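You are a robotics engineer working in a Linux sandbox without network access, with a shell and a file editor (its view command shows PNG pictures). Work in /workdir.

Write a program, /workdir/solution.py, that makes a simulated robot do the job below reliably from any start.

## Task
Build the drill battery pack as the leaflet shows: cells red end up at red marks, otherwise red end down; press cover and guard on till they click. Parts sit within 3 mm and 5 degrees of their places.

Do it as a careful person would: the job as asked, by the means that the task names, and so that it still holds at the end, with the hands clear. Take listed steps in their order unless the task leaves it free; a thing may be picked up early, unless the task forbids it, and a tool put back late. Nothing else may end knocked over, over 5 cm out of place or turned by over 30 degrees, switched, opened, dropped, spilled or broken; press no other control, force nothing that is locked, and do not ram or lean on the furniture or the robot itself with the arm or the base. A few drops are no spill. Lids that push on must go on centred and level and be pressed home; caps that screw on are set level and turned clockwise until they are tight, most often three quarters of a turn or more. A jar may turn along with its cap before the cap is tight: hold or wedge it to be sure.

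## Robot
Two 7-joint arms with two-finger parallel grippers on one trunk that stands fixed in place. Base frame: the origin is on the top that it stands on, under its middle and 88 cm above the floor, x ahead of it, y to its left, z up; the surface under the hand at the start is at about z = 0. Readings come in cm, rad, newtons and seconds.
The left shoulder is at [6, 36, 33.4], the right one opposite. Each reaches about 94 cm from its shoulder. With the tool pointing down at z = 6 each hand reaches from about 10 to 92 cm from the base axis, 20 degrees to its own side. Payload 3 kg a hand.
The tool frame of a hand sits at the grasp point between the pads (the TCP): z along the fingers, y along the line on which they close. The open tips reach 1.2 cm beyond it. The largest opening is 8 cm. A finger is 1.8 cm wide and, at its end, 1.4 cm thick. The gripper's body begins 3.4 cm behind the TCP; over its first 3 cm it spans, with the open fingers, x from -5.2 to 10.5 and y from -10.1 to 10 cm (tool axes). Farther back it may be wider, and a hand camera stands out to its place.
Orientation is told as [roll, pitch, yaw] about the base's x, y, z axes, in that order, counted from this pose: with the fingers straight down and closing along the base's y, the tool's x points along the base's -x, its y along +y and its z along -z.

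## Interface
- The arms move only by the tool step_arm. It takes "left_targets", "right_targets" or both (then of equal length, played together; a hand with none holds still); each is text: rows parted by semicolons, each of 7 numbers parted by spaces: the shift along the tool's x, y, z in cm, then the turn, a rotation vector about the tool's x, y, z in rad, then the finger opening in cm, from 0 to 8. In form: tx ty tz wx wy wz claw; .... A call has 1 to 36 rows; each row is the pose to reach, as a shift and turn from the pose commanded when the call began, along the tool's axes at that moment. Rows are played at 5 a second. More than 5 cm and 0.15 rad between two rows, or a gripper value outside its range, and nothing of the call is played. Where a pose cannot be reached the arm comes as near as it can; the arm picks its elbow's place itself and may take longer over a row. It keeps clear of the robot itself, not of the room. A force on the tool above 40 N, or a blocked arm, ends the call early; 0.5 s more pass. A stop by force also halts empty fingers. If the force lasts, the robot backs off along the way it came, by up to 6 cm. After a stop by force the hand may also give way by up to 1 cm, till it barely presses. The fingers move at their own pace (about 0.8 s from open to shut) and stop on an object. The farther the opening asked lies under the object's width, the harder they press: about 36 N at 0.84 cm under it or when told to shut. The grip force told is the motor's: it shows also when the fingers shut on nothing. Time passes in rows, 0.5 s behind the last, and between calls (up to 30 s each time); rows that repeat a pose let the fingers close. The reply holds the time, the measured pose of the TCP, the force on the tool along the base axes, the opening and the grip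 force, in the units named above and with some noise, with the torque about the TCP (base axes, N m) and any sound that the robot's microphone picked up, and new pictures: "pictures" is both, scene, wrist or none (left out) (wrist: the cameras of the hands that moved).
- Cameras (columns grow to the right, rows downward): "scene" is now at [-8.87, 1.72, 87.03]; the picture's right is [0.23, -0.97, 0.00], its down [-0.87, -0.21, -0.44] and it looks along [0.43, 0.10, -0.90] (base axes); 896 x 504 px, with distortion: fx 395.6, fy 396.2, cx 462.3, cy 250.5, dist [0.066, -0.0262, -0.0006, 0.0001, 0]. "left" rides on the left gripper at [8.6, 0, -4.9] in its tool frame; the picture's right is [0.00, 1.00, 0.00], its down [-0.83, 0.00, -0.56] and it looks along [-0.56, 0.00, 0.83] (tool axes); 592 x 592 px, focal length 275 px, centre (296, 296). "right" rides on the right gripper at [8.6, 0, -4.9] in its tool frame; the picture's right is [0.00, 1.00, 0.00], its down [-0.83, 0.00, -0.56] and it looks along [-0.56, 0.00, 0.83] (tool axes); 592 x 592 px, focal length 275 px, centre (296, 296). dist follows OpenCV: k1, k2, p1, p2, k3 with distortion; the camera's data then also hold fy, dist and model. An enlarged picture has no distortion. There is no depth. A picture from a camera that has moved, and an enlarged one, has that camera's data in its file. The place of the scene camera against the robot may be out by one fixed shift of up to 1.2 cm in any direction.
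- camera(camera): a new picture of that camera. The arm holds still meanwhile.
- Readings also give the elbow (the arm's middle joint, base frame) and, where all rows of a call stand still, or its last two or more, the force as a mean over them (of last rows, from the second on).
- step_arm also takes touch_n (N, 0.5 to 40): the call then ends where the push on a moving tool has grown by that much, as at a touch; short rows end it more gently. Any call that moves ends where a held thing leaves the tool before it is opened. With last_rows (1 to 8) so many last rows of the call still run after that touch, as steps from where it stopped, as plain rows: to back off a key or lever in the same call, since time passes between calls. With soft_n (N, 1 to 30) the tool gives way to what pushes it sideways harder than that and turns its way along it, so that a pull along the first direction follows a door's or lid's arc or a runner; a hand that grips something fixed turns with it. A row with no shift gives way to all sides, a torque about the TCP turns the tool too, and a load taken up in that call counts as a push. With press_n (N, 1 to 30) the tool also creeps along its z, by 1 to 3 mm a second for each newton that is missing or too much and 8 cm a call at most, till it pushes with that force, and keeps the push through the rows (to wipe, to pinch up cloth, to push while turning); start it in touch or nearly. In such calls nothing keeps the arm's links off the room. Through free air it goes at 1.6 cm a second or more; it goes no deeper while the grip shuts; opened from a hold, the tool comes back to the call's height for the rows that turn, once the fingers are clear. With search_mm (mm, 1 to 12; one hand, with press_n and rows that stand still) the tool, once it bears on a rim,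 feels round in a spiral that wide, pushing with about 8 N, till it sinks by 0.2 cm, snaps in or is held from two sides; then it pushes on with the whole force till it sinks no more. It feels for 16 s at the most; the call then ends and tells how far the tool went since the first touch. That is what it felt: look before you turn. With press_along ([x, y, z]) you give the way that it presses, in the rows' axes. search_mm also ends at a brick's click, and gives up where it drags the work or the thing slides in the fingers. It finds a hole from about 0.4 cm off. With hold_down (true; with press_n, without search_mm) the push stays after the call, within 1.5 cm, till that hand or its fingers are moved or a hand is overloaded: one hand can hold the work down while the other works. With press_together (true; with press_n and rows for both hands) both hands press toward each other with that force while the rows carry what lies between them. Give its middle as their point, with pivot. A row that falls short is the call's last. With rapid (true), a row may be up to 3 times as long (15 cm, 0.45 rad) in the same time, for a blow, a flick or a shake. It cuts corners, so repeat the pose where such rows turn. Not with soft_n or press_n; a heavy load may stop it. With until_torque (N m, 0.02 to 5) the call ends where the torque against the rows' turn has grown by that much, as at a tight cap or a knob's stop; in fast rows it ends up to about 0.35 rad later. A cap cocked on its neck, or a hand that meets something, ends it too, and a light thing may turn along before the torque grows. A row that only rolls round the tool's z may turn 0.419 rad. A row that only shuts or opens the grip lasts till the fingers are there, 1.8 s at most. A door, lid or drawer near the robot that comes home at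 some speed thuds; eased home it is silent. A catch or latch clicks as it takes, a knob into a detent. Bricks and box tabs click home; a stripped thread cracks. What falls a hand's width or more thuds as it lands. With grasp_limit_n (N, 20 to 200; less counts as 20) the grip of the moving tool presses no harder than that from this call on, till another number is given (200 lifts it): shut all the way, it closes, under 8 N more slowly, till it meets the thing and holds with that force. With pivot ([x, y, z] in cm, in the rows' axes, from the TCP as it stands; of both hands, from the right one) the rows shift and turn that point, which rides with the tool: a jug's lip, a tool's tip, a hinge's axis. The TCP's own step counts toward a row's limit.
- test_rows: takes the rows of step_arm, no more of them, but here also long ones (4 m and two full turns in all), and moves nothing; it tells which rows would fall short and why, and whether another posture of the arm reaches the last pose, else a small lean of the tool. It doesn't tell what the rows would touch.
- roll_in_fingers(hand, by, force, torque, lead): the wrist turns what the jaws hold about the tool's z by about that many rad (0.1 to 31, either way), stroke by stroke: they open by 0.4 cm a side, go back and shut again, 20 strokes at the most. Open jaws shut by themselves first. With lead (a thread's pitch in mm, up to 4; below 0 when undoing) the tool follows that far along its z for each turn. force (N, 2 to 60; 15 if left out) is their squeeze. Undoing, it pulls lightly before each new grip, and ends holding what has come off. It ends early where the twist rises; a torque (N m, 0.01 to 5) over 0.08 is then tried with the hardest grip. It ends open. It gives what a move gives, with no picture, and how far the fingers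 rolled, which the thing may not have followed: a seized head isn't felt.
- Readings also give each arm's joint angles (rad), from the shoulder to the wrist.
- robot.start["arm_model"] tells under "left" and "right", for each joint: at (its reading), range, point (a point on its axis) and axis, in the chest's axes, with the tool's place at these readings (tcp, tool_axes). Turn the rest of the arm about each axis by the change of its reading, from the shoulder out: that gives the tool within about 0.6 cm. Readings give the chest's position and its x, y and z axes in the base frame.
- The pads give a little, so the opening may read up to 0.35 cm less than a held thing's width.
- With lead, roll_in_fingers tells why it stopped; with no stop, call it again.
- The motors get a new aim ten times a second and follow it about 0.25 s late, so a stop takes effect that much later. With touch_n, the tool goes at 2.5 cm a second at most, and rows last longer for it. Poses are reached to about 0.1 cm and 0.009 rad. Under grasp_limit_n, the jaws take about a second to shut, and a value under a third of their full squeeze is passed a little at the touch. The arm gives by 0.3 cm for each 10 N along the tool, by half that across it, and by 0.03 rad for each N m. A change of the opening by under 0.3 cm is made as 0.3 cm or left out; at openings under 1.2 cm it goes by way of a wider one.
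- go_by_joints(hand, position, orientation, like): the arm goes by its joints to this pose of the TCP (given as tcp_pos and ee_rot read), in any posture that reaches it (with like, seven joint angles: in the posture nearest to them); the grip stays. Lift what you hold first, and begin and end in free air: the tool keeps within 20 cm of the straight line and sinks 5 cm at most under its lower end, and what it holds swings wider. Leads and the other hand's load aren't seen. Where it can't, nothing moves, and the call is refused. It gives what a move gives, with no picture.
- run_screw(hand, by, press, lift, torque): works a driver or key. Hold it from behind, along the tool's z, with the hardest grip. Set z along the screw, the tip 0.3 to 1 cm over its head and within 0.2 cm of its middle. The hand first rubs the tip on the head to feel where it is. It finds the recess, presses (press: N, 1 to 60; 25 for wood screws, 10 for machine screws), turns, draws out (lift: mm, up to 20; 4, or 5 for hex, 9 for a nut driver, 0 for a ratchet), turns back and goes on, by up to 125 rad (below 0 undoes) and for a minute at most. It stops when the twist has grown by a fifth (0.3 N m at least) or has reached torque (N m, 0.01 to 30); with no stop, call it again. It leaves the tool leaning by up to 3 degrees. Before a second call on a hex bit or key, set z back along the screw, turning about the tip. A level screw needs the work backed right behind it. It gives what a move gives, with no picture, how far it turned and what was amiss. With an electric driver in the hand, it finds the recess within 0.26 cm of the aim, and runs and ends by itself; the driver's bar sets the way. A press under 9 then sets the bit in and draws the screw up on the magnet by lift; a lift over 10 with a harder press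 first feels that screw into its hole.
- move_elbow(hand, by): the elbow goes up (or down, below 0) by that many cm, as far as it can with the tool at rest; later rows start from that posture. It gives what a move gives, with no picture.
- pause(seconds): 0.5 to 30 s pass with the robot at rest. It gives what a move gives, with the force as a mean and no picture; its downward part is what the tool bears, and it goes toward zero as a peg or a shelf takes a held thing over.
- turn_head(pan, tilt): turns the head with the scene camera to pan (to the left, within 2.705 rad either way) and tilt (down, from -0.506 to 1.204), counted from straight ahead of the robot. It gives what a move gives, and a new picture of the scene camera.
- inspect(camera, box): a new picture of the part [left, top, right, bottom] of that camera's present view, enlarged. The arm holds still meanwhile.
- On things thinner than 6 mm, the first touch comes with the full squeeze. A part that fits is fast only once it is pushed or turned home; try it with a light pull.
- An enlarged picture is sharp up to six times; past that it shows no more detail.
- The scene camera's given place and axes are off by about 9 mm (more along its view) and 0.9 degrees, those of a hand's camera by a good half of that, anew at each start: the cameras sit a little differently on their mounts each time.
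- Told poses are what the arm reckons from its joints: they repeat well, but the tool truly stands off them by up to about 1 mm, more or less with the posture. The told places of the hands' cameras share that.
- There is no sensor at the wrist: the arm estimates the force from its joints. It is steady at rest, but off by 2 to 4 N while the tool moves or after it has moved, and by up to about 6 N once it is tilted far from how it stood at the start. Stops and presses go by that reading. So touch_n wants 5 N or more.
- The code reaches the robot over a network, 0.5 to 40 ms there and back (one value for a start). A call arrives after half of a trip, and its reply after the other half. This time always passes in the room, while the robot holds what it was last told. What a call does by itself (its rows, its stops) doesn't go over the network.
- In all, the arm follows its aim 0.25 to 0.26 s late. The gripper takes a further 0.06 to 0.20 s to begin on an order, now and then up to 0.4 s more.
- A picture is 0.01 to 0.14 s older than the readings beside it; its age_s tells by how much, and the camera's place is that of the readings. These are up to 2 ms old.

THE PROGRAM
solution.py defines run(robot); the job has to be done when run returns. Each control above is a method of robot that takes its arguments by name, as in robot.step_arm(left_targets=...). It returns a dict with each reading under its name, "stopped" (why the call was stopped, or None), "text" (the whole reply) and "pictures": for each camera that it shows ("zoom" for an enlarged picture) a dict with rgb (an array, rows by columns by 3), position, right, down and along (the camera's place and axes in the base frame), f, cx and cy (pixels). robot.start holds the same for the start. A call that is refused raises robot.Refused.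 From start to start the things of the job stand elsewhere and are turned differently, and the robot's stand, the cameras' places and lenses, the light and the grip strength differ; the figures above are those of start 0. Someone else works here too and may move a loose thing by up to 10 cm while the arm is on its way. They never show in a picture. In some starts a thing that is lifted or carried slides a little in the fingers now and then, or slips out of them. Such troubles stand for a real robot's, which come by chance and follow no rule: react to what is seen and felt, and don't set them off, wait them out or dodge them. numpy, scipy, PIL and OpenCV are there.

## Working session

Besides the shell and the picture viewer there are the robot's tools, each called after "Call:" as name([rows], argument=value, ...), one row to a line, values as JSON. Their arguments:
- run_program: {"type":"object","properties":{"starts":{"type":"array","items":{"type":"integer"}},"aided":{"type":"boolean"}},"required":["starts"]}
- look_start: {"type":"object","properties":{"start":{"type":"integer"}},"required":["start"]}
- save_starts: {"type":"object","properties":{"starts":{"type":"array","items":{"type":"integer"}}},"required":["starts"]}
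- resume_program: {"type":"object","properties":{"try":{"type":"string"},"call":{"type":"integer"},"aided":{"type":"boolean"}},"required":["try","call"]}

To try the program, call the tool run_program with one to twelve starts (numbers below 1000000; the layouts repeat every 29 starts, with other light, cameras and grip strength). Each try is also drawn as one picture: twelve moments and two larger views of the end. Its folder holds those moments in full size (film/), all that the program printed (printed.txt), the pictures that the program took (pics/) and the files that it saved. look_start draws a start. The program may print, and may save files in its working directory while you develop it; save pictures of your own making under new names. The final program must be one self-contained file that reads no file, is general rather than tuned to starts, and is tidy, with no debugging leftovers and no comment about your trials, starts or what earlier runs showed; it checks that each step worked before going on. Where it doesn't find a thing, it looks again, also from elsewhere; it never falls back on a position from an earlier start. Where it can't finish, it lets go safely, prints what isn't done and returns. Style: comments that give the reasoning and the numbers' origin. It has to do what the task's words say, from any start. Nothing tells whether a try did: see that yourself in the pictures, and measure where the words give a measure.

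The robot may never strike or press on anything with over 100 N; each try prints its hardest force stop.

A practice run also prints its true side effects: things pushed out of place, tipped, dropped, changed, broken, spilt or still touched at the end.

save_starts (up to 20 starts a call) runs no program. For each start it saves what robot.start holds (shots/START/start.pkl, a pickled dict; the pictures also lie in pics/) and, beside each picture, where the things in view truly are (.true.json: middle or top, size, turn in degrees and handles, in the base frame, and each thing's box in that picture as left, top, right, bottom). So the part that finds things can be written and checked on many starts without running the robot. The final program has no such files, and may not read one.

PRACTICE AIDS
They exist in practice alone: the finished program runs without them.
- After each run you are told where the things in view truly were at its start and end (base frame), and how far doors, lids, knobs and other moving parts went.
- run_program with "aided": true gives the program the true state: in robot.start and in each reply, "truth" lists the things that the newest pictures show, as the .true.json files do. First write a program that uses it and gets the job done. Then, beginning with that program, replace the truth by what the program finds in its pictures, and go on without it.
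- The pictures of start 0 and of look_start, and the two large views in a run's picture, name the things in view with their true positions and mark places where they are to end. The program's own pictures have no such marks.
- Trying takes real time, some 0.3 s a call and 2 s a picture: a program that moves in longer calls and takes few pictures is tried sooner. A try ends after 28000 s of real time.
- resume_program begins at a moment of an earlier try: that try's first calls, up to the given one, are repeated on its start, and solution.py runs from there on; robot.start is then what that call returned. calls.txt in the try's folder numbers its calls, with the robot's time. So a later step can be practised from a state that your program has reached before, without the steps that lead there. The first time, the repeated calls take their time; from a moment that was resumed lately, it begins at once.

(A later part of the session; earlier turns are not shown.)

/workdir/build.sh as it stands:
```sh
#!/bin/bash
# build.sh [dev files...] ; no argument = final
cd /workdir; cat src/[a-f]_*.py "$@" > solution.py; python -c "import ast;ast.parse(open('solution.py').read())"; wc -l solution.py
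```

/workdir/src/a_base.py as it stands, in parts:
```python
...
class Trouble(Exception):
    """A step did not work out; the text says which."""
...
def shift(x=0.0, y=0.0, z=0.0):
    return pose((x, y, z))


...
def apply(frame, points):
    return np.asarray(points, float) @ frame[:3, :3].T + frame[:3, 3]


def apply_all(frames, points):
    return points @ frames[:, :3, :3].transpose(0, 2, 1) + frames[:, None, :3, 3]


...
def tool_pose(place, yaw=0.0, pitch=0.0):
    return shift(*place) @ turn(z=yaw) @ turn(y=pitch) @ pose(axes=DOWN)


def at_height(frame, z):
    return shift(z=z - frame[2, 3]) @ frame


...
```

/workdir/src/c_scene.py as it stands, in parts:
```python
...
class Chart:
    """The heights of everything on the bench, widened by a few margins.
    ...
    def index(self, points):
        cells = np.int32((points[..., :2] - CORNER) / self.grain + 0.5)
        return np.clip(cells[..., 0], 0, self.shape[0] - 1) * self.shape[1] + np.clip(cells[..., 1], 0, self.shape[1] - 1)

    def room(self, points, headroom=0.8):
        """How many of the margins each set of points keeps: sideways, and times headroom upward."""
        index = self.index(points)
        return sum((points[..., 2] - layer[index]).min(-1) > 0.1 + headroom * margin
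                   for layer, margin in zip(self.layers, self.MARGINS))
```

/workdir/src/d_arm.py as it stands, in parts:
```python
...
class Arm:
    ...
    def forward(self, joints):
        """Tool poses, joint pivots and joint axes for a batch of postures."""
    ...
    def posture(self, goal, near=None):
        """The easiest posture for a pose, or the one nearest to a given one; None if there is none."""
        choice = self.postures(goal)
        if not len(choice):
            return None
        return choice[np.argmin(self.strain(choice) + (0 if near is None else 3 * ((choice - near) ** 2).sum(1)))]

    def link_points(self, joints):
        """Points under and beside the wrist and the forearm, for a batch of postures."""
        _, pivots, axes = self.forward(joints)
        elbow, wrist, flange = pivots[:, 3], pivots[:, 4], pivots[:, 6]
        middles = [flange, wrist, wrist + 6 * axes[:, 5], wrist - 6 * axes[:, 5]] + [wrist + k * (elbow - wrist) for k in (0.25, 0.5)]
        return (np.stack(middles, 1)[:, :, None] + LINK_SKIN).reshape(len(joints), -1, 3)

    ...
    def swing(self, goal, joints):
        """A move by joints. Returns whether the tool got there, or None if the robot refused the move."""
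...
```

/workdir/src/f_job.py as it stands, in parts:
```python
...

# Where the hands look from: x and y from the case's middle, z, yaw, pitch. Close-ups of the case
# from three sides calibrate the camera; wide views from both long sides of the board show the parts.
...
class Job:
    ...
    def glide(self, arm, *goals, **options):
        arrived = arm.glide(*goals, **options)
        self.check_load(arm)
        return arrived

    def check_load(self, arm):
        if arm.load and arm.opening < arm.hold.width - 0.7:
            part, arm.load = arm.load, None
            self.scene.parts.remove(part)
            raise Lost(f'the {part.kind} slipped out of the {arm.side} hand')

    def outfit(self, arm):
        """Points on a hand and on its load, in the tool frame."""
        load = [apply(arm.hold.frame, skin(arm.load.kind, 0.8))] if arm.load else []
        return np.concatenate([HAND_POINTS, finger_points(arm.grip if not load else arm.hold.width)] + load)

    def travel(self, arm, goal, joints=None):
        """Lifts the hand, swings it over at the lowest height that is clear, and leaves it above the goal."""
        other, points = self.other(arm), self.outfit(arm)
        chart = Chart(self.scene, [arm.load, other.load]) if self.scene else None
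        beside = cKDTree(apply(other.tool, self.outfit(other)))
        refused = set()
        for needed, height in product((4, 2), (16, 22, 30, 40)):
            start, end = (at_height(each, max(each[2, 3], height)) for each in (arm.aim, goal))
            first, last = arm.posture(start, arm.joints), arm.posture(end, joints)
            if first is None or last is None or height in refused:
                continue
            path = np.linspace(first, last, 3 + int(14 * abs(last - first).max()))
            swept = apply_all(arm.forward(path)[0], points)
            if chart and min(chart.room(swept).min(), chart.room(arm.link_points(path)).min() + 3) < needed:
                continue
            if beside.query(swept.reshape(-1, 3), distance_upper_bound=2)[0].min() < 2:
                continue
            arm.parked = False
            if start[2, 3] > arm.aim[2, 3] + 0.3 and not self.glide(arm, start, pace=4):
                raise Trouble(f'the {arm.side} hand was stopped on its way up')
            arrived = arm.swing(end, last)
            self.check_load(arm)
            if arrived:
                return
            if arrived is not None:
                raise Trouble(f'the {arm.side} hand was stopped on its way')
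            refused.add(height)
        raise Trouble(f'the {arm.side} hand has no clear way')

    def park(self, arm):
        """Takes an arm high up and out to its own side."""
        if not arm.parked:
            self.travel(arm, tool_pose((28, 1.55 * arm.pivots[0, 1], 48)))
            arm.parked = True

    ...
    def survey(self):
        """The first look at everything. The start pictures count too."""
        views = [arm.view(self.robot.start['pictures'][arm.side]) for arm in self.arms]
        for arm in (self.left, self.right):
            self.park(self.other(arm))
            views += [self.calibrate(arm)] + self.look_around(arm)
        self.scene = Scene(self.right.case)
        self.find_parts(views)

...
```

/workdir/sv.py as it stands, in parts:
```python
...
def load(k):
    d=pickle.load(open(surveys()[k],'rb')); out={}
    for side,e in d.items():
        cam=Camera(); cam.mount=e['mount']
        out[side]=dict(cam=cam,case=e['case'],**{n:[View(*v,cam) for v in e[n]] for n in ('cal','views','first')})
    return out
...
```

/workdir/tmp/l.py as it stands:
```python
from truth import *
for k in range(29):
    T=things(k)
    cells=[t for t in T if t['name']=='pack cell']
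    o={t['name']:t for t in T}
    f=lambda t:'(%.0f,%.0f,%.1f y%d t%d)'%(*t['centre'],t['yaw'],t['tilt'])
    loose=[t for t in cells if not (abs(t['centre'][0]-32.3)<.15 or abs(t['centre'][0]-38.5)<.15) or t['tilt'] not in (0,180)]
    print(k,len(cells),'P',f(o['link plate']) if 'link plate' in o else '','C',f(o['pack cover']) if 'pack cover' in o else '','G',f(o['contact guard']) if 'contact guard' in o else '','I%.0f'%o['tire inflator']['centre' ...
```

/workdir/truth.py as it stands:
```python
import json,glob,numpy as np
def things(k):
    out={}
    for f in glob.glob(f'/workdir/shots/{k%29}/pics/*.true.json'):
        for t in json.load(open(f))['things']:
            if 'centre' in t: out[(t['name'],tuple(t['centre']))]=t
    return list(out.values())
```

```bash
cd /workdir && cat src/b_view.py; python tmp/l.py
```

```text
# ---------------------------------------------------------------- pictures

def ramp(value, low, high):
    return np.clip((value - low) / (high - low), 0, 1)


def tint(rgb, name):
    """How much white-balanced pixels show a colour, from 0 to 1. Ratios keep shadows out of it."""
    r, g, b = rgb[..., 0] + 6, rgb[..., 1] + 6, rgb[..., 2] + 6     # the 6 damps noise in the dark
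    if name == 'green':
        return ramp(g / np.maximum(r, b), 1.08, 1.28)
    if name == 'red':
        return ramp((r - g) / r - 2 * np.maximum(g - b, 0) / r, 0.1, 0.26)
    if name == 'blue':
        return ramp(b / np.maximum(r, 0.9 * g), 1.12, 1.35)
    if name == 'yellow':
        return ramp(g / b, 1.65, 2.05) * ramp(g / r, 0.66, 0.74) * ramp(r / g, 0.92, 1.0)
    if name == 'grey':
        return ramp(np.ptp(rgb, axis=-1) / g, 0.3, 0.2)
    if name == 'cell':
        return np.maximum(tint(rgb, 'green'), tint(rgb, 'red'))
    if name == 'dark':
        return ramp(np.maximum(np.maximum(r, g), b), 100, 70)
    raise ValueError(name)


def finger_blocks(opening):
    """Corners of the pads and of the slanting links behind them, in the tool frame."""
    pad = [(x, y, z) for x in (-0.9, 0.9) for y in (-0.1, 1.4) for z in (-0.9, TIP)]
    link = [(x, y, z) for x in (-1.0, 1.0) for y, z in ((0.8, -0.9), (1.5, 0.0), (1.2, -3.6), (3.0, -2.4), (3.0, -3.6))]
    return [(np.array(part) + (0, opening / 2, 0)) * (1, side, 1) for part in (pad, link) for side in (1, -1)]


class View:
    """A hand camera's picture, with the pose of the tool that it was taken from."""

    def __init__(self, picture, tool, opening, camera):
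        self.raw = picture['rgb']
        self.focal = float(picture['f'])
        self.centre = np.array([picture['cx'], picture['cy']]) - 0.5    # arrays count from a pixel's middle
        self.tool, self.opening, self.camera = tool, opening, camera
        self.cache = {}

    @property
    def frame(self):
        return self.tool @ self.camera.mount

    def pixels(self, local):
        return local[..., :2] / np.maximum(local[..., 2:], 0.3) * self.focal + self.centre

    def project(self, points):
        return self.pixels(apply(inverse(self.frame), points))

    def colours(self, pixels):
        if 'rgb' not in self.cache:
            self.cache['rgb'] = self.raw.astype(np.float32)
        return sample(self.cache['rgb'], pixels) * self.camera.balance

    def layer(self, name):
        if name not in self.cache:
            layer = tint(self.raw * self.camera.balance, name)
            if name == 'cell':                          # its grey contacts lie within its colours
                layer = np.maximum(layer, ndimage.binary_fill_holes(cv2.dilate(layer, np.ones((3, 3))) > 0.2)
                                   & (cv2.erode(layer, np.ones((3, 3))) < 0.2) & (self.layer('grey') > 0.5))
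            self.cache[name] = np.float32(layer)
        return self.cache[name]

    def hue(self):
        """The logarithms of red to green and of green to blue."""
        if 'hue' not in self.cache:
            self.cache['hue'] = -np.diff(np.log(cv2.blur(self.raw * self.camera.balance, (2, 2)) + 6), axis=2)
        return self.cache['hue']

    def region(self, points):
        """1 within the picture of the points' convex hull."""
        mask = np.zeros(self.raw.shape[:2], np.uint8)
        local = apply(inverse(self.frame), points)
        if (local[:, 2] > 0.5).any():
            cv2.fillConvexPoly(mask, cv2.convexHull(np.int32(self.pixels(local[local[:, 2] > 0.5]).round())), 1)
        return mask

    def to_grid(self, image, corner, grain, shape, z):
        """The image as it falls on a level grid at height z, with rows along x and columns along y."""
        lens = np.array([[self.focal, 0, self.centre[0]], [0, self.focal, self.centre[1]], [0, 0, 1]])
        spot = np.array([[0, grain, corner[0]], [grain, 0, corner[1]], [0, 0, z], [0, 0, 1]])
        return cv2.warpPerspective(image, lens @ inverse(self.frame)[:3] @ spot, shape[::-1], flags=cv2.WARP_INVERSE_MAP
                                   + (cv2.INTER_NEAREST if image.dtype == np.uint8 else cv2.INTER_LINEAR))

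    def open_part(self):
        """1 where the picture is not covered by the hand's own fingers or body."""
        if 'open' not in self.cache:
            body = block((-2.2, 2.2), (-10, 10), (-3.6, -3.4), 20)
            mask = np.float32(sum(self.region(apply(self.tool, part)) for part in finger_blocks(self.opening) + [body]) == 0)
            self.cache['open'] = cv2.erode(mask, np.ones((5, 5)), borderValue=0)
        return self.cache['open']

    def shows(self, pixels):
        return sample(self.open_part(), pixels) > 0.99


def sample(image, pixels):
    """The image's values at pixel places of any shape; zero outside it."""
    flat = pixels.reshape(-1, 2).astype(np.float32)
    width = 4096                                        # OpenCV's maps must stay under 32767 a side
    padded = np.zeros((-(-max(len(flat), 1) // width) * width, 2), np.float32)
    padded[:len(flat)] = flat
    values = cv2.remap(image, padded.reshape(-1, width, 2), None, cv2.INTER_LINEAR)
    return values.reshape((-1,) + image.shape[2:])[:len(flat)].reshape(pixels.shape[:-1] + image.shape[2:])


class Camera:
    """What is learnt about one hand camera: its pose on the tool and its white balance."""

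    def __init__(self):
        self.mount = pose(CAMERA_PLACE, CAMERA_AXES)
        self.balance = np.ones(3, np.float32)
        self.calibrated = False


# ---------------------------------------------------------------- outlines and their fit
# An outline is a list of (points, tangents, colour). Seen from the camera, the named colour lies
# to the left of the tangent. 'dark' and 'light' ask for a step in brightness instead.

def rounded_box(middle, half, radius, z, colour, gap=0.4):
    """The rim of a level rounded rectangle, counter-clockwise from above."""
    points, tangents = [], []
    for quarter in range(4):
        a, b = half if quarter % 2 == 0 else half[::-1]
        along = np.linspace(-1, 1, int(2 * (b - radius) / gap) + 3)[1:-1] * (b - radius)
        arc = np.linspace(0, PI / 2, int(1.6 * radius / gap + 0.5) + 2)[1:-1]
        side = np.r_[np.c_[np.full(len(along), a), along],
                     np.c_[a - radius + radius * np.cos(arc), b - radius + radius * np.sin(arc)]]
        direction = np.r_[np.tile([0, 1], (len(along), 1)), np.c_[-np.sin(arc), np.cos(arc)]]
        spin = turn(z=quarter * PI / 2)[:2, :2].T
        points.append(side @ spin + middle)
        tangents.append(direction @ spin)
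    points, tangents = np.concatenate(points), np.concatenate(tangents)
    return np.c_[points, np.full(len(points), z)], np.c_[tangents, np.zeros(len(points))], colour


CASE_OUTLINE = ([rounded_box((k * PITCH, 0), MARK_HALF, 0, 0, 'light') for k in range(-2, 3)]
                + [rounded_box((k * PITCH, y), (POCKET_HALF,) * 2, 0.73, 0, 'dark')
                   for k in range(-2, 3) for y in (-ROW, ROW)]
                + [rounded_box((0, 0), CASE_HALF, 0.4, 0, 'any')])


def corner_points(prism):
    """Points on the rounded corners of a prism's plan."""
    x, half, radius = prism[:3]
    angles = np.arange(0.025, 2 * PI, 0.05)
    ring = np.c_[np.cos(angles), np.sin(angles)]
    return np.sign(ring) * np.subtract(half, radius) + radius * ring + (x, 0)


def hull_points(prism, frame):
    plan = corner_points(prism)[::4]
    return apply(frame, np.r_[np.c_[plan, np.full(len(plan), prism[3])], np.c_[plan, np.full(len(plan), prism[4])]])


def silhouette(prism, eye):
    """The edges of a prism between the faces that the eye sees and those that it does not."""
    x, half, radius, low, high, colour = prism
    points, tangents, _ = rounded_box((x, 0), half, radius, 0, colour, 0.25 if half[0] < 2 else 0.5)
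    facing = np.cross(eye - points, tangents)[:, 2] > 0
    pieces = [(points[facing != seen] + (0, 0, z), tangents[facing != seen] * (way if seen else -way), colour)
              for z, seen, way in ((high, eye[2] > high, 1), (low, eye[2] < low, -1))]
    if facing.any() and high - low > 1:
        plan, heights = corner_points(prism), np.arange(low + 0.25, high - 0.2, 0.25)
        bearing = np.angle(((plan - eye[:2]) @ (1, 1j)) / (x - eye[:2] @ (1, 1j)))
        for spot, way in ((plan[bearing.argmin()], 1), (plan[bearing.argmax()], -1)):
            pieces.append((np.c_[np.tile(spot, (len(heights), 1)), heights], np.tile((0, 0, way), (len(heights), 1)), colour))
    return pieces


def cell_outline(eye, focal):
    """A cell's bevelled silhouette, the edge of its red band and the contact on the end in view."""
    pieces = silhouette(SHAPES['cell'][0], eye)
    for points, tangents, _ in pieces[:2]:              # of the bevel's two circles the outer one shows
        normals = np.cross(tangents, eye - points)
        narrow = abs(normals[:, 2]) > np.linalg.norm(normals[:, :2], axis=1)
        points *= np.where(narrow[:, None], (1 - BEVEL / CELL_R, 1 - BEVEL / CELL_R, 1), (1, 1, 1 - BEVEL / CELL_HALF))
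    points, tangents, _ = rounded_box((0, 0), (CELL_R,) * 2, CELL_R, BAND, 'red', 0.25)
    near = np.cross(unit(eye - points), tangents)[:, 2] > 0.15
    pieces.append((points[near], tangents[near], 'red'))
    end = np.sign(eye[2])
    radius = CONTACT_R[int(end > 0)]
    if (CELL_R - radius) * focal / length(eye) < 3.5:   # so thin a ring round the contact is a blur
        del pieces[int(end < 0)]
    elif abs(eye[2]) - CELL_HALF > 0.3 * length(eye):
        points, tangents, _ = rounded_box((0, 0), (radius,) * 2, radius, end * CELL_HALF, 'cell', 0.25)
        pieces.append((points, -end * tangents, 'cell'))
    return pieces


def outline_of(kind, eye, focal):
    """A part's outline for an eye at this place in the part's frame."""
    if kind == 'case':
        return CASE_OUTLINE
    if kind == 'cell':
        return cell_outline(eye, focal)
    pieces = [piece for prism in SHAPES[kind] for piece in silhouette(prism, eye)]
    if kind == 'cover':
        pieces.append(rounded_box((TOWER_X, 0), CHIMNEY_BORE, 0, CHIMNEY_TOP, 'dark', 0.25))
    return pieces


def find_edges(view, frame, kind, reach, floor):
    """Looks for the edge of each outline point above the floor, within reach (cm) across it.

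    Returns the points in view, the edges' normals in the picture, the edges' places along those
    normals, and which of them were found.
    """
    to_camera = inverse(view.frame) @ frame
    outline = outline_of(kind, inverse(to_camera)[:3, 3], view.focal)
    points = np.concatenate([piece[0] for piece in outline])
    tangents = np.concatenate([piece[1] for piece in outline])
    names = np.concatenate([[piece[2]] * len(piece[0]) for piece in outline])
    local = apply(to_camera, points)
    spots = view.pixels(local)
    along = unit(view.pixels(apply(to_camera, points + 0.01 * tangents)) - spots)
    normals = along[:, ::-1] * (-1, 1)                  # these point away from the named colour
    keep = (local[:, 2] > 1) & (apply(frame, points)[:, 2] > floor)
    keep &= view.shows(spots + 3 * normals) & view.shows(spots - 3 * normals)
    points, names, spots, along, normals = points[keep], names[keep], spots[keep], along[keep], normals[keep]
    if not keep.any():
        return points, normals, np.zeros(0), np.zeros(0, bool)
    width = np.clip(reach * view.focal / np.median(local[keep, 2]), 2, 40)
    offsets = np.arange(-int(width) - 3, int(width) + 3.1, 0.5)
    across = spots[:, None] + normals[:, None] * offsets[:, None]
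    profile = sum(view.colours(across + k * along[:, None]) for k in (-1.5, 0, 1.5)) / 3
    # Steps are taken over 2 px; the colours on both sides are read 2.5 px from the edge.
    strength = np.linalg.norm(profile[:, 7:-3] - profile[:, 3:-7], axis=2)
    inner, outer, offsets = profile[:, :-10], profile[:, 10:], offsets[5:-5]
    fits = np.ones_like(strength)
    for name in set(names):
        rows = names == name
        if name in ('dark', 'light'):
            brighter = inner[rows].max(2) > outer[rows].max(2)
            fits[rows] = brighter == (name == 'light')
        elif name != 'any':
            fits[rows] = tint(inner[rows], name) * (1 - 0.8 * tint(outer[rows], name))
    peak = (strength[:, 1:-1] >= strength[:, :-2]) & (strength[:, 1:-1] > strength[:, 2:]) & (strength[:, 1:-1] > 5)
    peak &= view.shows(across[:, 6:-6]) & (fits[:, 1:-1] > 0.12)
    merit = peak * np.sqrt(strength[:, 1:-1]) * fits[:, 1:-1] / (1 + (offsets[1:-1] / width) ** 2)
    best, each = merit.argmax(1) + 1, np.arange(len(points))
    before, top, after = (strength[each, best + k] for k in (-1, 0, 1))
    fine = 0.25 * (before - after) / np.minimum(before - 2 * top + after, -1e-6)    # the parabola's crest
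    return points, normals, (spots * normals).sum(1) + offsets[best] + fine, merit.max(1) > 0


def fit_part(views, kind, guess, spread, reaches=(0.5, 0.25, 0.12), axes=np.eye(3), floor=-9.0):
    """Moves a part from the guessed pose until its outline lies on the pictures' edges.

    spread tells how far it is expected from there: three shifts and three turns, along axes.
    Returns the pose and the share of the outline in view that has an edge within 0.06 cm or 1 px.
    """
    spread, x, hinge = np.asarray(spread, float), np.zeros(6), pose(guess[:3, 3], axes)
    part = inverse(hinge) @ guess
    for reach in reaches:
        edges, scale, total = [], [], 0
        for view in views:
            to_hinge = inverse(view.frame) @ hinge
            points, normals, places, found = find_edges(view, hinge @ step(x) @ part, kind, reach, floor)
            edges.append((view, to_hinge, apply(part, points[found]), normals[found], places[found]))
            scale.append(view.focal / apply(to_hinge @ step(x) @ part, points[found])[:, 2])
            total += len(points)
        scale = np.concatenate(scale)
        if len(scale) < 12:
            return guess, 0.0

        def misses(x):
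            move = step(x)
            return np.concatenate([(view.pixels(apply(to_hinge @ move, points)) * normals).sum(1) - places
                                   for view, to_hinge, points, normals, places in edges])

        slope = np.array([misses(x + 1e-4 * row) - misses(x) for row in np.eye(6)]).T / 1e-4
        for tolerance in (reach / 2, reach / 4, reach / 6, reach / 6):
            # Cauchy weights. Neighbouring points err together, so each counts as 1 px of noise.
            miss = misses(x)
            weight = 1 / (1 + (miss / np.maximum(tolerance * scale, 0.5)) ** 2)
            x = x - np.linalg.solve(slope.T * weight @ slope + np.diag(spread ** -2),
                                    slope.T * weight @ miss + x / spread ** 2)
    return hinge @ step(x) @ part, float((abs(misses(x)) < np.maximum(0.06 * scale, 1)).sum() / total)


def calibrate(camera, sightings):
    """Sets the camera's mount so that the sightings (view, case's pose in the camera's frame) agree.

    Returns the level case's pose and the largest disagreement that is left, in cm.
    """
    nominal = pose(CAMERA_PLACE, CAMERA_AXES)
    first = sightings[0][0].tool @ nominal @ sightings[0][1]
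    guess = shift(*first[:2, 3], CASE_TOP) @ turn(z=heading(first))
    spots = block((-6, 6), (-3, 3), (0, 0), 6)

    def misses(x):
        case, mount = guess @ step([*x[:3], 0, 0, x[3]]), nominal @ step(x[4:])
        return np.array([np.cross(unit(apply(seen, spots)), apply(inverse(view.tool @ mount) @ case, spots))
                         for view, seen in sightings])

    # The data sheet's mount errors are 5 mm and half a degree; the case's height is known well.
    spread = np.array([2, 2, 0.05, 0.2] + [0.6] * 3 + [0.01] * 3)
    x = least_squares(lambda x: np.r_[misses(x).ravel() / 0.03, x / spread], np.zeros(10), x_scale=spread).x
    camera.mount = nominal @ step(x[4:])
    for view, _ in sightings:
        view.cache.pop('open', None)
    return guess @ step([*x[:3], 0, 0, x[3]]), np.linalg.norm(misses(x), axis=2).max()


def find_case(view, around, span):
    """Matches the bright strip of marks on its dark block against the picture, laid flat."""
    grain = 0.15
    ticks = np.arange(-span, span, grain)
    x, y = np.meshgrid(around[0] + ticks, around[1] + ticks, indexing='ij')
    spots = view.project(np.dstack([x, y, np.full_like(x, CASE_TOP)]))
    flat = np.where(view.shows(spots), np.sqrt(view.colours(spots).max(2)), 12).astype(np.float32)
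    u, v = np.meshgrid(*[np.arange(-60, 61) * grain] * 2, indexing='ij')
    best = (0.0, None)
    for yaw in np.radians(np.arange(-135, -44, 3)):     # its label faces the robot, give or take
        a, b = u * np.cos(yaw) + v * np.sin(yaw), v * np.cos(yaw) - u * np.sin(yaw)
        face = (abs(a) < CASE_HALF[0] - 0.3) & (abs(b) < CASE_HALF[1] - 0.3)
        marks = (abs(a) < 2.5 * PITCH) & (abs(b) < MARK_HALF[1]) & (abs((a / PITCH + 0.5) % 1 - 0.5) < MARK_HALF[0] / PITCH)
        pattern = np.where(face, marks - marks[face].mean(), 0).astype(np.float32)
        mean, power = (cv2.filter2D(image, -1, np.float32(face / face.sum())) for image in (flat, flat ** 2))
        match = cv2.filter2D(flat, -1, pattern / length(pattern)) / np.sqrt(face.sum() * (power - mean ** 2 + 1))
        spot = np.unravel_index(match.argmax(), match.shape)
        if match[spot] > best[0]:
            best = (match[spot], shift(x[spot], y[spot], CASE_TOP) @ turn(z=yaw))
    return best[1] if best[0] > 0.6 else None


def mark_colours(views, case):
    """The colour of each pocket's mark, by (column, row); read beside its printed sign."""
    colours = {}
    for column, row in product(range(-2, 3), (-1, 1)):
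        spots = apply(case, [(column * PITCH + x, row * 0.43, 0) for x in (-0.8, -0.65, 0.65, 0.8)])
        seen = [view.colours(view.project(spots))[view.shows(view.project(spots))] for view in views]
        colours[column, row] = np.median(np.concatenate(seen), axis=0)
    return colours

0 10 P (18,-5,3.0 y-19 t5) C (40,-9,4.5 y-94 t0) G (42,5,1.7 y141 t0) I10 (32,51,1.1 y177 t90) (47,39,1.1 y91 t90) (43,17,3.1 y23 t0)
1 10 P (21,-15,3.2 y59 t0) C (39,-18,4.5 y-95 t0) G (21,29,1.7 y-88 t0) I5 (44,44,2.2 y-126 t0) (43,37,3.1 y66 t0) (41,16,3.1 y-123 t0)
2 10 P (22,-9,3.2 y-164 t0) C (37,-9,4.5 y-90 t0) G (24,41,1.7 y108 t0)  (29,45,3.1 y-98 t0) (47,46,1.1 y90 t90) (43,38,3.1 y-40 t0) (46,15,1.1 y89 t90)
3 10 P (23,-16,3.2 y88 t0) C (38,-6,4.5 y83 t0) G (44,14,1.3 y-65 t15)  (36,20,3.1 y-80 t0)
4 10 P (22,-11,3.2 y17 t0) C (37,-9,4.5 y-90 t0) G (35,18,1.7 y53 t0)  (29,35,3.1 y-135 t0) (29,28,3.1 y154 t0) (44,37,2.2 y171 t0) (37,13,3.1 y-93 t0)
5 10 P (23,-11,3.2 y-169 t0) C (37,-9,4.5 y-90 t0) G (45,45,1.2 y-77 t21) I10 (28,44,3.1 y72 t0) (43,40,3.1 y-98 t0) (41,17,3.1 y-155 t0)
6 10 P (20,-7,3.1 y87 t13) C (40,-11,4.5 y88 t0) G (43,21,1.7 y87 t0)  (29,46,3.1 y121 t0) (42,46,3.1 y-89 t0) (38,17,3.1 y5 t0)
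7 10 P (20,-15,3.1 y158 t6) C (39,-18,4.5 y92 t0) G (24,17,1.7 y2 t0)  (46,20,1.1 y93 t90)
8 10 P (22,-16,3.2 y140 t0) C (37,-14,4.5 y-90 t0) G (28,-4,1.7 y-178 t0)  (29,46,1.1 y1 t90) (28,26,3.1 y23 t0) (39,44,2.2 y-10 t0) (47,37,1.1 y-90 t90) (37,13,3.1 y35 t0)
9 10 P (20,-11,3.2 y-122 t8) C (37,-9,4.5 y-90 t0) G (44,39,1.3 y-91 t27) I10 (38,52,1.1 y176 t90) (35,19,3.1 y-26 t0)
10 10 P (24,-12,3.2 y10 t0) C (40,-22,4.5 y96 t0) G (42,-8,1.7 y-86 t0)  (31,42,1.1 y-1 t90) (29,23,3.1 y93 t0) (29,18,3.1 y67 t0) (42,36,3.1 y53 t0) (42,31,3.1 y-115 t0) (46,14,1.1 y90 t90)
11 10 P (24,-12,3.2 y-107 t0) C (37,-13,4.5 y98 t0) G (36,1,1.7 y-9 t0)  (34,47,1.1 y-3 t90) (29,30,3.1 y-122 t0) (36,12,3.1 y-56 t0)
12 10 P (20,-7,3.2 y-25 t0) C (37,-9,4.5 y-90 t0) G (36,19,1.7 y-110 t0) I10 (29,34,3.1 y-150 t0) (46,41,1.1 y-90 t90) (42,16,3.1 y-66 t0)
13 10 P (24,-12,3.2 y136 t0) C (37,-9,4.5 y-90 t0) G (43,17,1.7 y-65 t0) I10 (30,51,1.1 y0 t90) (37,52,1.1 y-1 t90) (44,41,2.2 y-47 t0)
14 10 P (19,-11,3.0 y-26 t5) C (37,-9,4.5 y-90 t0) G (20,30,1.6 y32 t24) I10 (29,49,2.2 y60 t0) (29,34,3.1 y131 t0) (36,49,2.2 y-100 t0) (46,42,1.1 y88 t90) (40,18,3.1 y-55 t0)
15 10 P (22,-8,3.2 y114 t0) C (36,-11,4.5 y-87 t0) G (23,28,1.7 y-75 t0)  (29,44,3.1 y1 t0) (46,42,1.1 y-91 t90) (36,14,3.1 y178 t0)
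16 10 P (22,-16,3.2 y126 t0) C (37,-9,4.5 y-90 t0) G (23,0,1.7 y170 t0)  (30,49,2.2 y-75 t0) (40,16,3.1 y126 t0)
17 10 P (23,-8,3.2 y167 t0) C (37,-9,4.5 y-90 t0) G (37,6,1.7 y156 t0) I10 (28,46,3.1 y10 t0) (28,34,3.1 y33 t0) (29,30,3.1 y169 t0) (42,44,3.1 y-122 t0) (44,39,2.2 y143 t0) (36,16,3.1 y-68 t0)
18 10 P (24,-13,3.2 y54 t0) C (37,-14,4.5 y-90 t0) G (22,32,1.7 y-159 t0) I5 (29,40,3.1 y-148 t0) (29,28,3.1 y-17 t0) (42,40,3.1 y170 t0) (46,33,1.1 y90 t90) (41,11,3.1 y42 t0)
19 10 P (22,-12,3.2 y119 t0) C (38,-5,4.5 y93 t0) G (22,37,1.7 y123 t0) I10 (37,52,1.1 y-178 t90) (44,39,2.2 y74 t0) (35,17,3.1 y-108 t0)
20 10 P (22,-10,3.2 y-34 t0) C (37,-9,4.5 y-90 t0) G (44,15,1.3 y-33 t15) I10 (29,36,3.1 y129 t0) (37,49,2.2 y109 t0) (46,41,1.1 y91 t90) (46,24,1.1 y-90 t90)
21 10 P (26,-9,3.2 y-90 t0) C (37,-9,4.5 y-90 t0) G (36,13,1.7 y-75 t0) I10 (29,46,3.1 y-27 t0) (28,26,3.1 y-114 t0) (37,49,2.2 y-168 t0)
22 10 P (24,-4,3.2 y33 t0) C (37,-9,4.5 y-90 t0) G (43,9,1.7 y60 t0)  (36,49,2.2 y142 t0) (35,17,3.1 y157 t0)
23 10 P (20,-11,3.1 y-140 t6) C (39,-6,4.5 y-78 t0) G (41,14,1.7 y110 t0)  (30,49,2.2 y-66 t0) (28,31,3.1 y84 t0) (36,49,2.2 y-134 t0) (44,21,2.2 y-39 t0)
24 10 P (22,-16,3.2 y-167 t0) C (39,-19,4.5 y103 t0) G (36,2,1.7 y140 t0)  (38,39,2.2 y-8 t0) (44,29,2.2 y-170 t0) (43,14,3.1 y-155 t0)
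25 10 P (21,-11,3.2 y-132 t7) C (37,-9,4.5 y-90 t0) G (36,9,1.7 y-61 t0) I10 (37,49,2.2 y-85 t0)
26 10 P (22,-7,3.2 y-153 t0) C (37,-17,4.5 y101 t0) G (24,26,1.7 y68 t0) I10 (43,45,3.1 y-131 t0) (44,36,2.2 y-136 t0) (45,15,1.1 y-86 t90)
27 10 P (19,-8,3.0 y-43 t6) C (37,-9,4.5 y-90 t0) G (19,28,1.2 y86 t21) I10 (42,40,3.1 y-135 t0) (40,17,3.1 y3 t0)
28 10 P (19,-11,3.0 y33 t5) C (37,-9,4.5 y-90 t0) G (20,31,1.5 y29 t23) I10 (40,21,3.1 y-53 t0)
```

```bash
cd /workdir && ./build.sh src/dev_hooks.py
```

```text
1447 solution.py
```

Call:
run_program(starts=[17])

```text
start 17: the program crashed; ended at 2 s after 1 calls; force stops 1, the hardest at 40 N; side effects: none; picture: runs/015_start17/film.png
truly, at the start (base frame, cm): pack cell middle [28.2, 46.5, 3.1], turned 10.0 degrees; pack cell middle [32.3, 39.6, 3.1], turned 90.0 degrees; pack cell middle [28.3, 34.0, 3.1], turned 33.0 degrees; pack cell middle [29.0, 29.5, 3.1], turned 169.0 degrees; pack cell middle [32.3, 24.0, 3.1], turned 90.0 degrees; pack cell middle [41.8, 43.5, 3.1], turned -122.0 degrees; pack cell middle [44.5, 38.9, 2.2], turned 143.0 degrees; pack cell middle [38.5, 34.4, 3.1], turned 90.0 degrees; pack cell middle [38.5, 29.2, 3.1], turned 90.0 degrees; pack cell middle [35.7, 16.5, 3.1], turned -68.0 degrees; link plate middle [22.7, -7.6, 3.2], turned 167.0 degrees; pack cover middle [37.4, -9.2, 4.5], turned -90.0 degrees; contact guard middle [36.6, 5.9, 1.7], turned 156.0 degrees; tire inflator air chuck middle [54.0, 2.0, 14.3], turned -90.0 degrees; tire inflator plug middle [69.7, 15.0, 20.0], turned -90.0 degrees; tire inflator middle [53.8, 10.0, 8.2], turned -90.0 degrees
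truly, at the end (base frame, cm): pack cell middle [28.2, 46.5, 3.1], turned 10.0 degrees; pack cell middle [32.3, 39.6, 3.1], turned 90.0 degrees; pack cell middle [28.3, 34.0, 3.1], turned 33.0 degrees; pack cell middle [29.0, 29.5, 3.1], turned 169.0 degrees; pack cell middle [32.3, 24.0, 3.1], turned 90.0 degrees; pack cell middle [41.8, 43.5, 3.1], turned -122.0 degrees; pack cell middle [44.5, 38.9, 2.2], turned 143.0 degrees; pack cell middle [38.5, 34.4, 3.1], turned 90.0 degrees; pack cell middle [38.5, 29.2, 3.1], turned 90.0 degrees; pack cell middle [35.7, 16.5, 3.1], turned -68.0 degrees; link plate middle [22.7, -7.6, 3.2], turned 167.0 degrees; pack cover middle [37.4, -9.2, 4.5], turned -90.0 degrees; contact guard middle [36.6, 5.9, 1.7], turned 156.0 degrees; arbor press lever middle [59.9, -37.3, 35.0], turned to -0.0 degrees (shut 0.0, open 110.0); arbor press ram middle [65.0, -44.0, 24.8], slid to -0.0 (shut 0.0, open 6.0); ball pressurizer cap middle [65.0, 37.0, 22.8], turned 90.0 degrees
truly, parts that move: hydraulic press ram slides from 0 (shut) to 70 (open) mm: 0 at the start, 0 to 0 on the way, 0 at the end; arbor press lever turns from 0 (shut) to 110 (open) degrees: -0 at the start, -0 to -0 on the way, -0 at the end; arbor press ram slides from 0 (shut) to 60 (open) mm: -0 at the start, -0 to -0 on the way, -0 at the end
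Traceback (most recent call last):
  File "solution.py", line 1445, in run
    try: _run(Spy(robot))
         ~~~~^^^^^^^^^^^^
  File "solution.py", line 1379, in run
    Job(robot).run()
    ~~~~~~~~~~~~~~^^
  File "solution.py", line 1359, in run
    self.survey()
    ~~~~~~~~~~~^^
  File "solution.py", line 1176, in survey
    self.park(self.other(arm))
    ~~~~~~~~~^^^^^^^^^^^^^^^^^
  File "solution.py", line 1123, in park
    self.travel(arm, tool_pose((28, 1.55 * arm.pivots[0, 1], 48)))
    ~~~~~~~~~~~^^^^^^^^^^^^^^^^^^^^^^^^^^^^^^^^^^^^^^^^^^^^^^^^^^^
  File "solution.py", line 1116, in travel
    raise Trouble(f'the {arm.side} hand was stopped on its way')
<run_path>.Trouble: the right hand was stopped on its way
```

```bash
cd /workdir && cat runs/015_start17/log.txt | head; cat runs/015_start17/calls.txt
```

```text
  #1 2.0 go_b r [ 59.78 -31.21  49.09] o8.00 F [-0.1, -0.2, -1.1] q [-0.  -0.2  0.1  1.9 -0.   1.2 -0.1]  stopped (right hand): the force on the tool passed its limit at 40 N (the readings are from after the stop); the commanded pose is now the measured one
 TROUBLE the right hand was stopped on its way
Traceback (most recent call last):
  File "solution.py", line 1445, in run
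    try: _run(Spy(robot))
         ~~~~^^^^^^^^^^^^
  File "solution.py", line 1379, in run
    Job(robot).run()
    ~~~~~~~~~~~~~~^^
  File "solution.py", line 1359, in run
1 2.0 s go_by_joints
```

View /workdir/runs/015_start17/film.png

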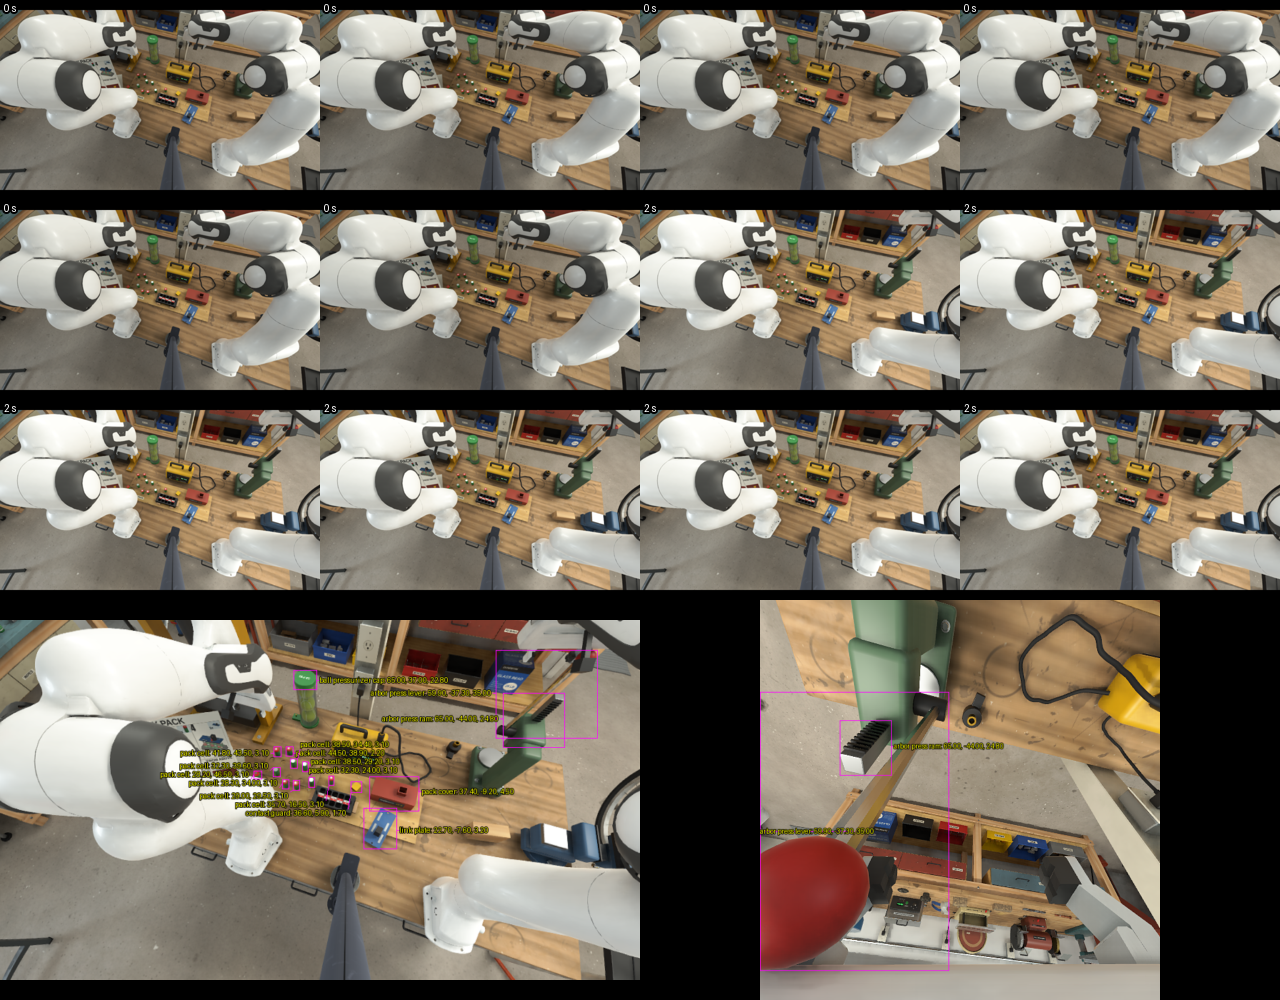

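```bash
cd /workdir && cat truth.py && python - <<'E'
import pickle,numpy as np,json,glob
for k in range(29):
    s=pickle.load(open(f'shots/{k}/start.pkl','rb'))
    th={}
    for f in glob.glob(f'shots/{k}/pics/*.true.json')+glob.glob(f'shots/{k}/*.true.json'):
        d=json.load(open(f))
        for t in (d if isinstance(d,list) else d.get('things',[])):
            th[t['name']]=t
    print(k,s['left_tcp_pos'],s['left_ee_rot'],s['right_tcp_pos'],s['right_ee_rot'],[ (n[:16],t.get('middle') or t.get('top'),t.get('size')) for n,t in th.items() if 'lever' in n][:1])
print({n:(t.get('middle') or t.get('top'),t.get('size')) for n,t in th.items()})
E
```

```text
import json,glob,numpy as np
def things(k):
    out={}
    for f in glob.glob(f'/workdir/shots/{k%29}/pics/*.true.json'):
        for t in json.load(open(f))['things']:
            if 'centre' in t: out[(t['name'],tuple(t['centre']))]=t
    return list(out.values())
0 [43.17, 52.53, 36.1] [0.0, 0.0, 0.002] [57.32, 2.66, 27.11] [0.0, 0.0, 0.0] []
1 [34.4, 48.71, 36.06] [0.0, 0.0, 0.0] [56.39, 1.64, 30.2] [0.0, 0.0, 0.0] []
2 [41.94, 46.88, 36.1] [0.002, 0.0, -0.002] [58.02, 7.36, 35.03] [0.0, 0.0, 0.0] []
3 [43.98, 48.47, 34.77] [0.0, 0.0, 0.002] [58.08, 3.26, 35.74] [0.0, 0.0, 0.0] []
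4 [37.53, 50.63, 32.25] [-0.002, 0.001, 0.0] [53.4, 2.74, 35.97] [0.0, 0.0, 0.0] []
5 [33.12, 50.15, 36.16] [0.0, -0.002, 0.004] [57.89, 1.06, 28.46] [0.0, 0.0, 0.0] []
6 [39.88, 54.14, 26.23] [0.0, 0.0, 0.0] [53.65, 8.19, 33.3] [0.002, -0.002, 0.003] []
7 [39.23, 54.78, 33.85] [0.002, -0.002, 0.002] [50.61, 10.1, 31.6] [0.002, 0.0, 0.001] []
8 [44.0, 52.96, 36.09] [0.004, 0.0, 0.0] [60.88, 8.77, 32.11] [0.0, 0.0, 0.0] []
9 [46.07, 48.6, 36.05] [0.0, 0.0, 0.0] [48.43, 2.35, 30.38] [0.0, 0.0, 0.0] []
10 [46.85, 48.14, 34.28] [0.0, 0.0, -0.002] [48.39, 3.49, 30.03] [0.0, 0.0, 0.0] []
11 [41.96, 54.74, 25.85] [0.0, 0.0, 0.0] [52.63, 5.04, 33.67] [0.0, 0.0, 0.0] []
12 [30.91, 43.56, 32.08] [0.0, 0.0, 0.002] [48.52, 1.27, 32.97] [0.0, 0.0, 0.0] []
13 [43.81, 50.95, 26.68] [0.0, 0.0, 0.002] [55.46, 7.74, 30.03] [0.0, 0.0, 0.0] []
14 [36.06, 45.42, 29.87] [0.0, 0.0, 0.0] [55.36, 0.04, 31.76] [0.0, 0.0, 0.0] []
15 [37.04, 56.04, 29.02] [0.0, 0.0, 0.0] [56.08, 4.88, 33.18] [0.0, 0.0, 0.0] []
16 [43.96, 53.35, 30.16] [0.0, 0.0, 0.002] [54.99, 10.51, 35.66] [0.0, 0.0, 0.0] []
17 [38.89, 46.42, 28.91] [0.0, 0.0, 0.0] [62.17, 2.91, 28.42] [0.002, -0.002, 0.0] []
18 [30.73, 41.87, 33.73] [0.0, 0.0, 0.0] [48.45, 2.51, 25.87] [0.0, 0.0, -0.002] []
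19 [32.44, 48.44, 29.76] [0.0, 0.0, 0.002] [51.19, 6.93, 31.33] [0.0, 0.0, 0.0] []
20 [47.04, 51.66, 34.32] [0.0, 0.0, 0.0] [48.44, 3.14, 26.17] [0.0, 0.0, 0.0] []
21 [40.86, 50.81, 25.7] [0.0, 0.0, 0.0] [55.71, 5.46, 30.01] [0.0, 0.0, 0.0] []
22 [38.61, 53.88, 26.85] [0.0, 0.002, 0.0] [54.87, 11.06, 36.0] [0.0, 0.0, 0.0] []
23 [46.14, 48.86, 33.28] [-0.002, 0.004, 0.003] [48.04, 6.87, 34.47] [0.0, -0.003, 0.003] []
24 [45.34, 51.31, 36.07] [0.0, 0.0, 0.0] [52.24, -2.57, 26.34] [0.0, 0.0, 0.0] []
25 [40.82, 49.19, 36.04] [0.0, 0.002, 0.0] [47.81, 8.36, 26.42] [0.0, 0.0, 0.0] []
26 [38.04, 51.55, 33.43] [-0.002, -0.002, 0.0] [55.23, 9.28, 34.69] [0.0, 0.0, 0.0] []
27 [42.41, 51.67, 35.42] [0.0, 0.0, 0.003] [52.76, 3.67, 30.68] [0.0, 0.0, 0.0] []
28 [40.74, 53.42, 29.9] [0.0, 0.002, 0.004] [52.62, 0.67, 29.12] [0.0, 0.0, 0.0] []
{'pack cell': (None, [2.2, 2.2, 4.3]), 'link plate': (None, [15.4, 6.8, 4.5]), 'pack cover': (None, [17.1, 8.3, 7.2]), 'contact guard': (None, [3.4, 3.0, 1.5]), 'tire inflator air chuck': (None, [2.5, 2.5, 3.6]), 'tire inflator plug': (None, [2.8, 3.2, 3.4]), 'tire inflator': (None, [22.0, 11.3, 16.3])}
```

```bash
cd /workdir && python - <<'E'
s=open('src/f_job.py').read()
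old=s[s.index("    def travel(self, arm, goal, joints=None):"):s.index("    def park(self, arm):")]
new='''    def swing_over(self, arm, goal, joints=None):
        """Lifts the hand and swings it above the goal at the lowest clear height; returns whether there is one."""
        other, points = self.other(arm), self.outfit(arm)
        chart = Chart(self.scene, [arm.load, other.load]) if self.scene else None
        beside = cKDTree(apply(other.tool, self.outfit(other)))
        refused = set()
        for needed, height in product((4, 2), (16, 22, 30, 40)):
            start, end = (at_height(each, max(each[2, 3], height)) for each in (arm.aim, goal))
            first, last = arm.posture(start, arm.joints), arm.posture(end, joints)
            if first is None or last is None or height in refused:
                continue
            path = np.linspace(first, last, 3 + int(14 * abs(last - first).max()))
            tools = arm.forward(path)[0]
            swept = apply_all(tools, points)
            under_way = np.linalg.norm(tools[:, None, :2, 3] - tools[[0, -1], :2, 3], axis=2).min(1) > 12
            if (swept[under_way, :, 0] > FAR_SIDE).any():
                continue
            if chart and min(chart.room(swept).min(), chart.room(arm.link_points(path)).min() + 3) < needed:
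                continue
            if beside.query(swept.reshape(-1, 3), distance_upper_bound=2)[0].min() < 2:
                continue
            arm.parked = False
            if start[2, 3] > arm.aim[2, 3] + 0.3 and not self.glide(arm, start, pace=4):
                raise Trouble(f'the {arm.side} hand was stopped on its way up')
            arrived = arm.swing(end, last)
            self.check_load(arm)
            if arrived:
                return True
            if arrived is not None:
                raise Trouble(f'the {arm.side} hand was stopped on its way')
            refused.add(height)
        return False

    def travel(self, arm, goal, joints=None):
        """Brings the hand above the goal. Where one swing would go too wide, it comes in close to the robot between two."""
        hub = tool_pose((34, 0.45 * arm.pivots[0, 1], 38))
        if not (self.swing_over(arm, goal, joints) or self.swing_over(arm, hub) and self.swing_over(arm, goal, joints)):
            raise Trouble(f'the {arm.side} hand has no clear way')

'''
s=s.replace(old,new)
s=s.replace('''# Where the hands look from:''','''FAR_SIDE = 54                       # behind this x stand tall machines with levers, so swings stay short of it

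# Where the hands look from:''')
s=s.replace('''        for arm in (self.left, self.right):
            self.park(self.other(arm))
            views +=''','''        for arm in self.arms:                           # straight back, away from the machines
            if arm.aim[0, 3] > 40:
                arm.glide(shift(x=38 - arm.aim[0, 3]) @ arm.aim, pace=4)
        for arm in (self.left, self.right):
            self.park(self.other(arm))
            views +=''')
open('src/f_job.py','w').write(s)
E
./build.sh src/dev_hooks.py
```

```text
1462 solution.py
```

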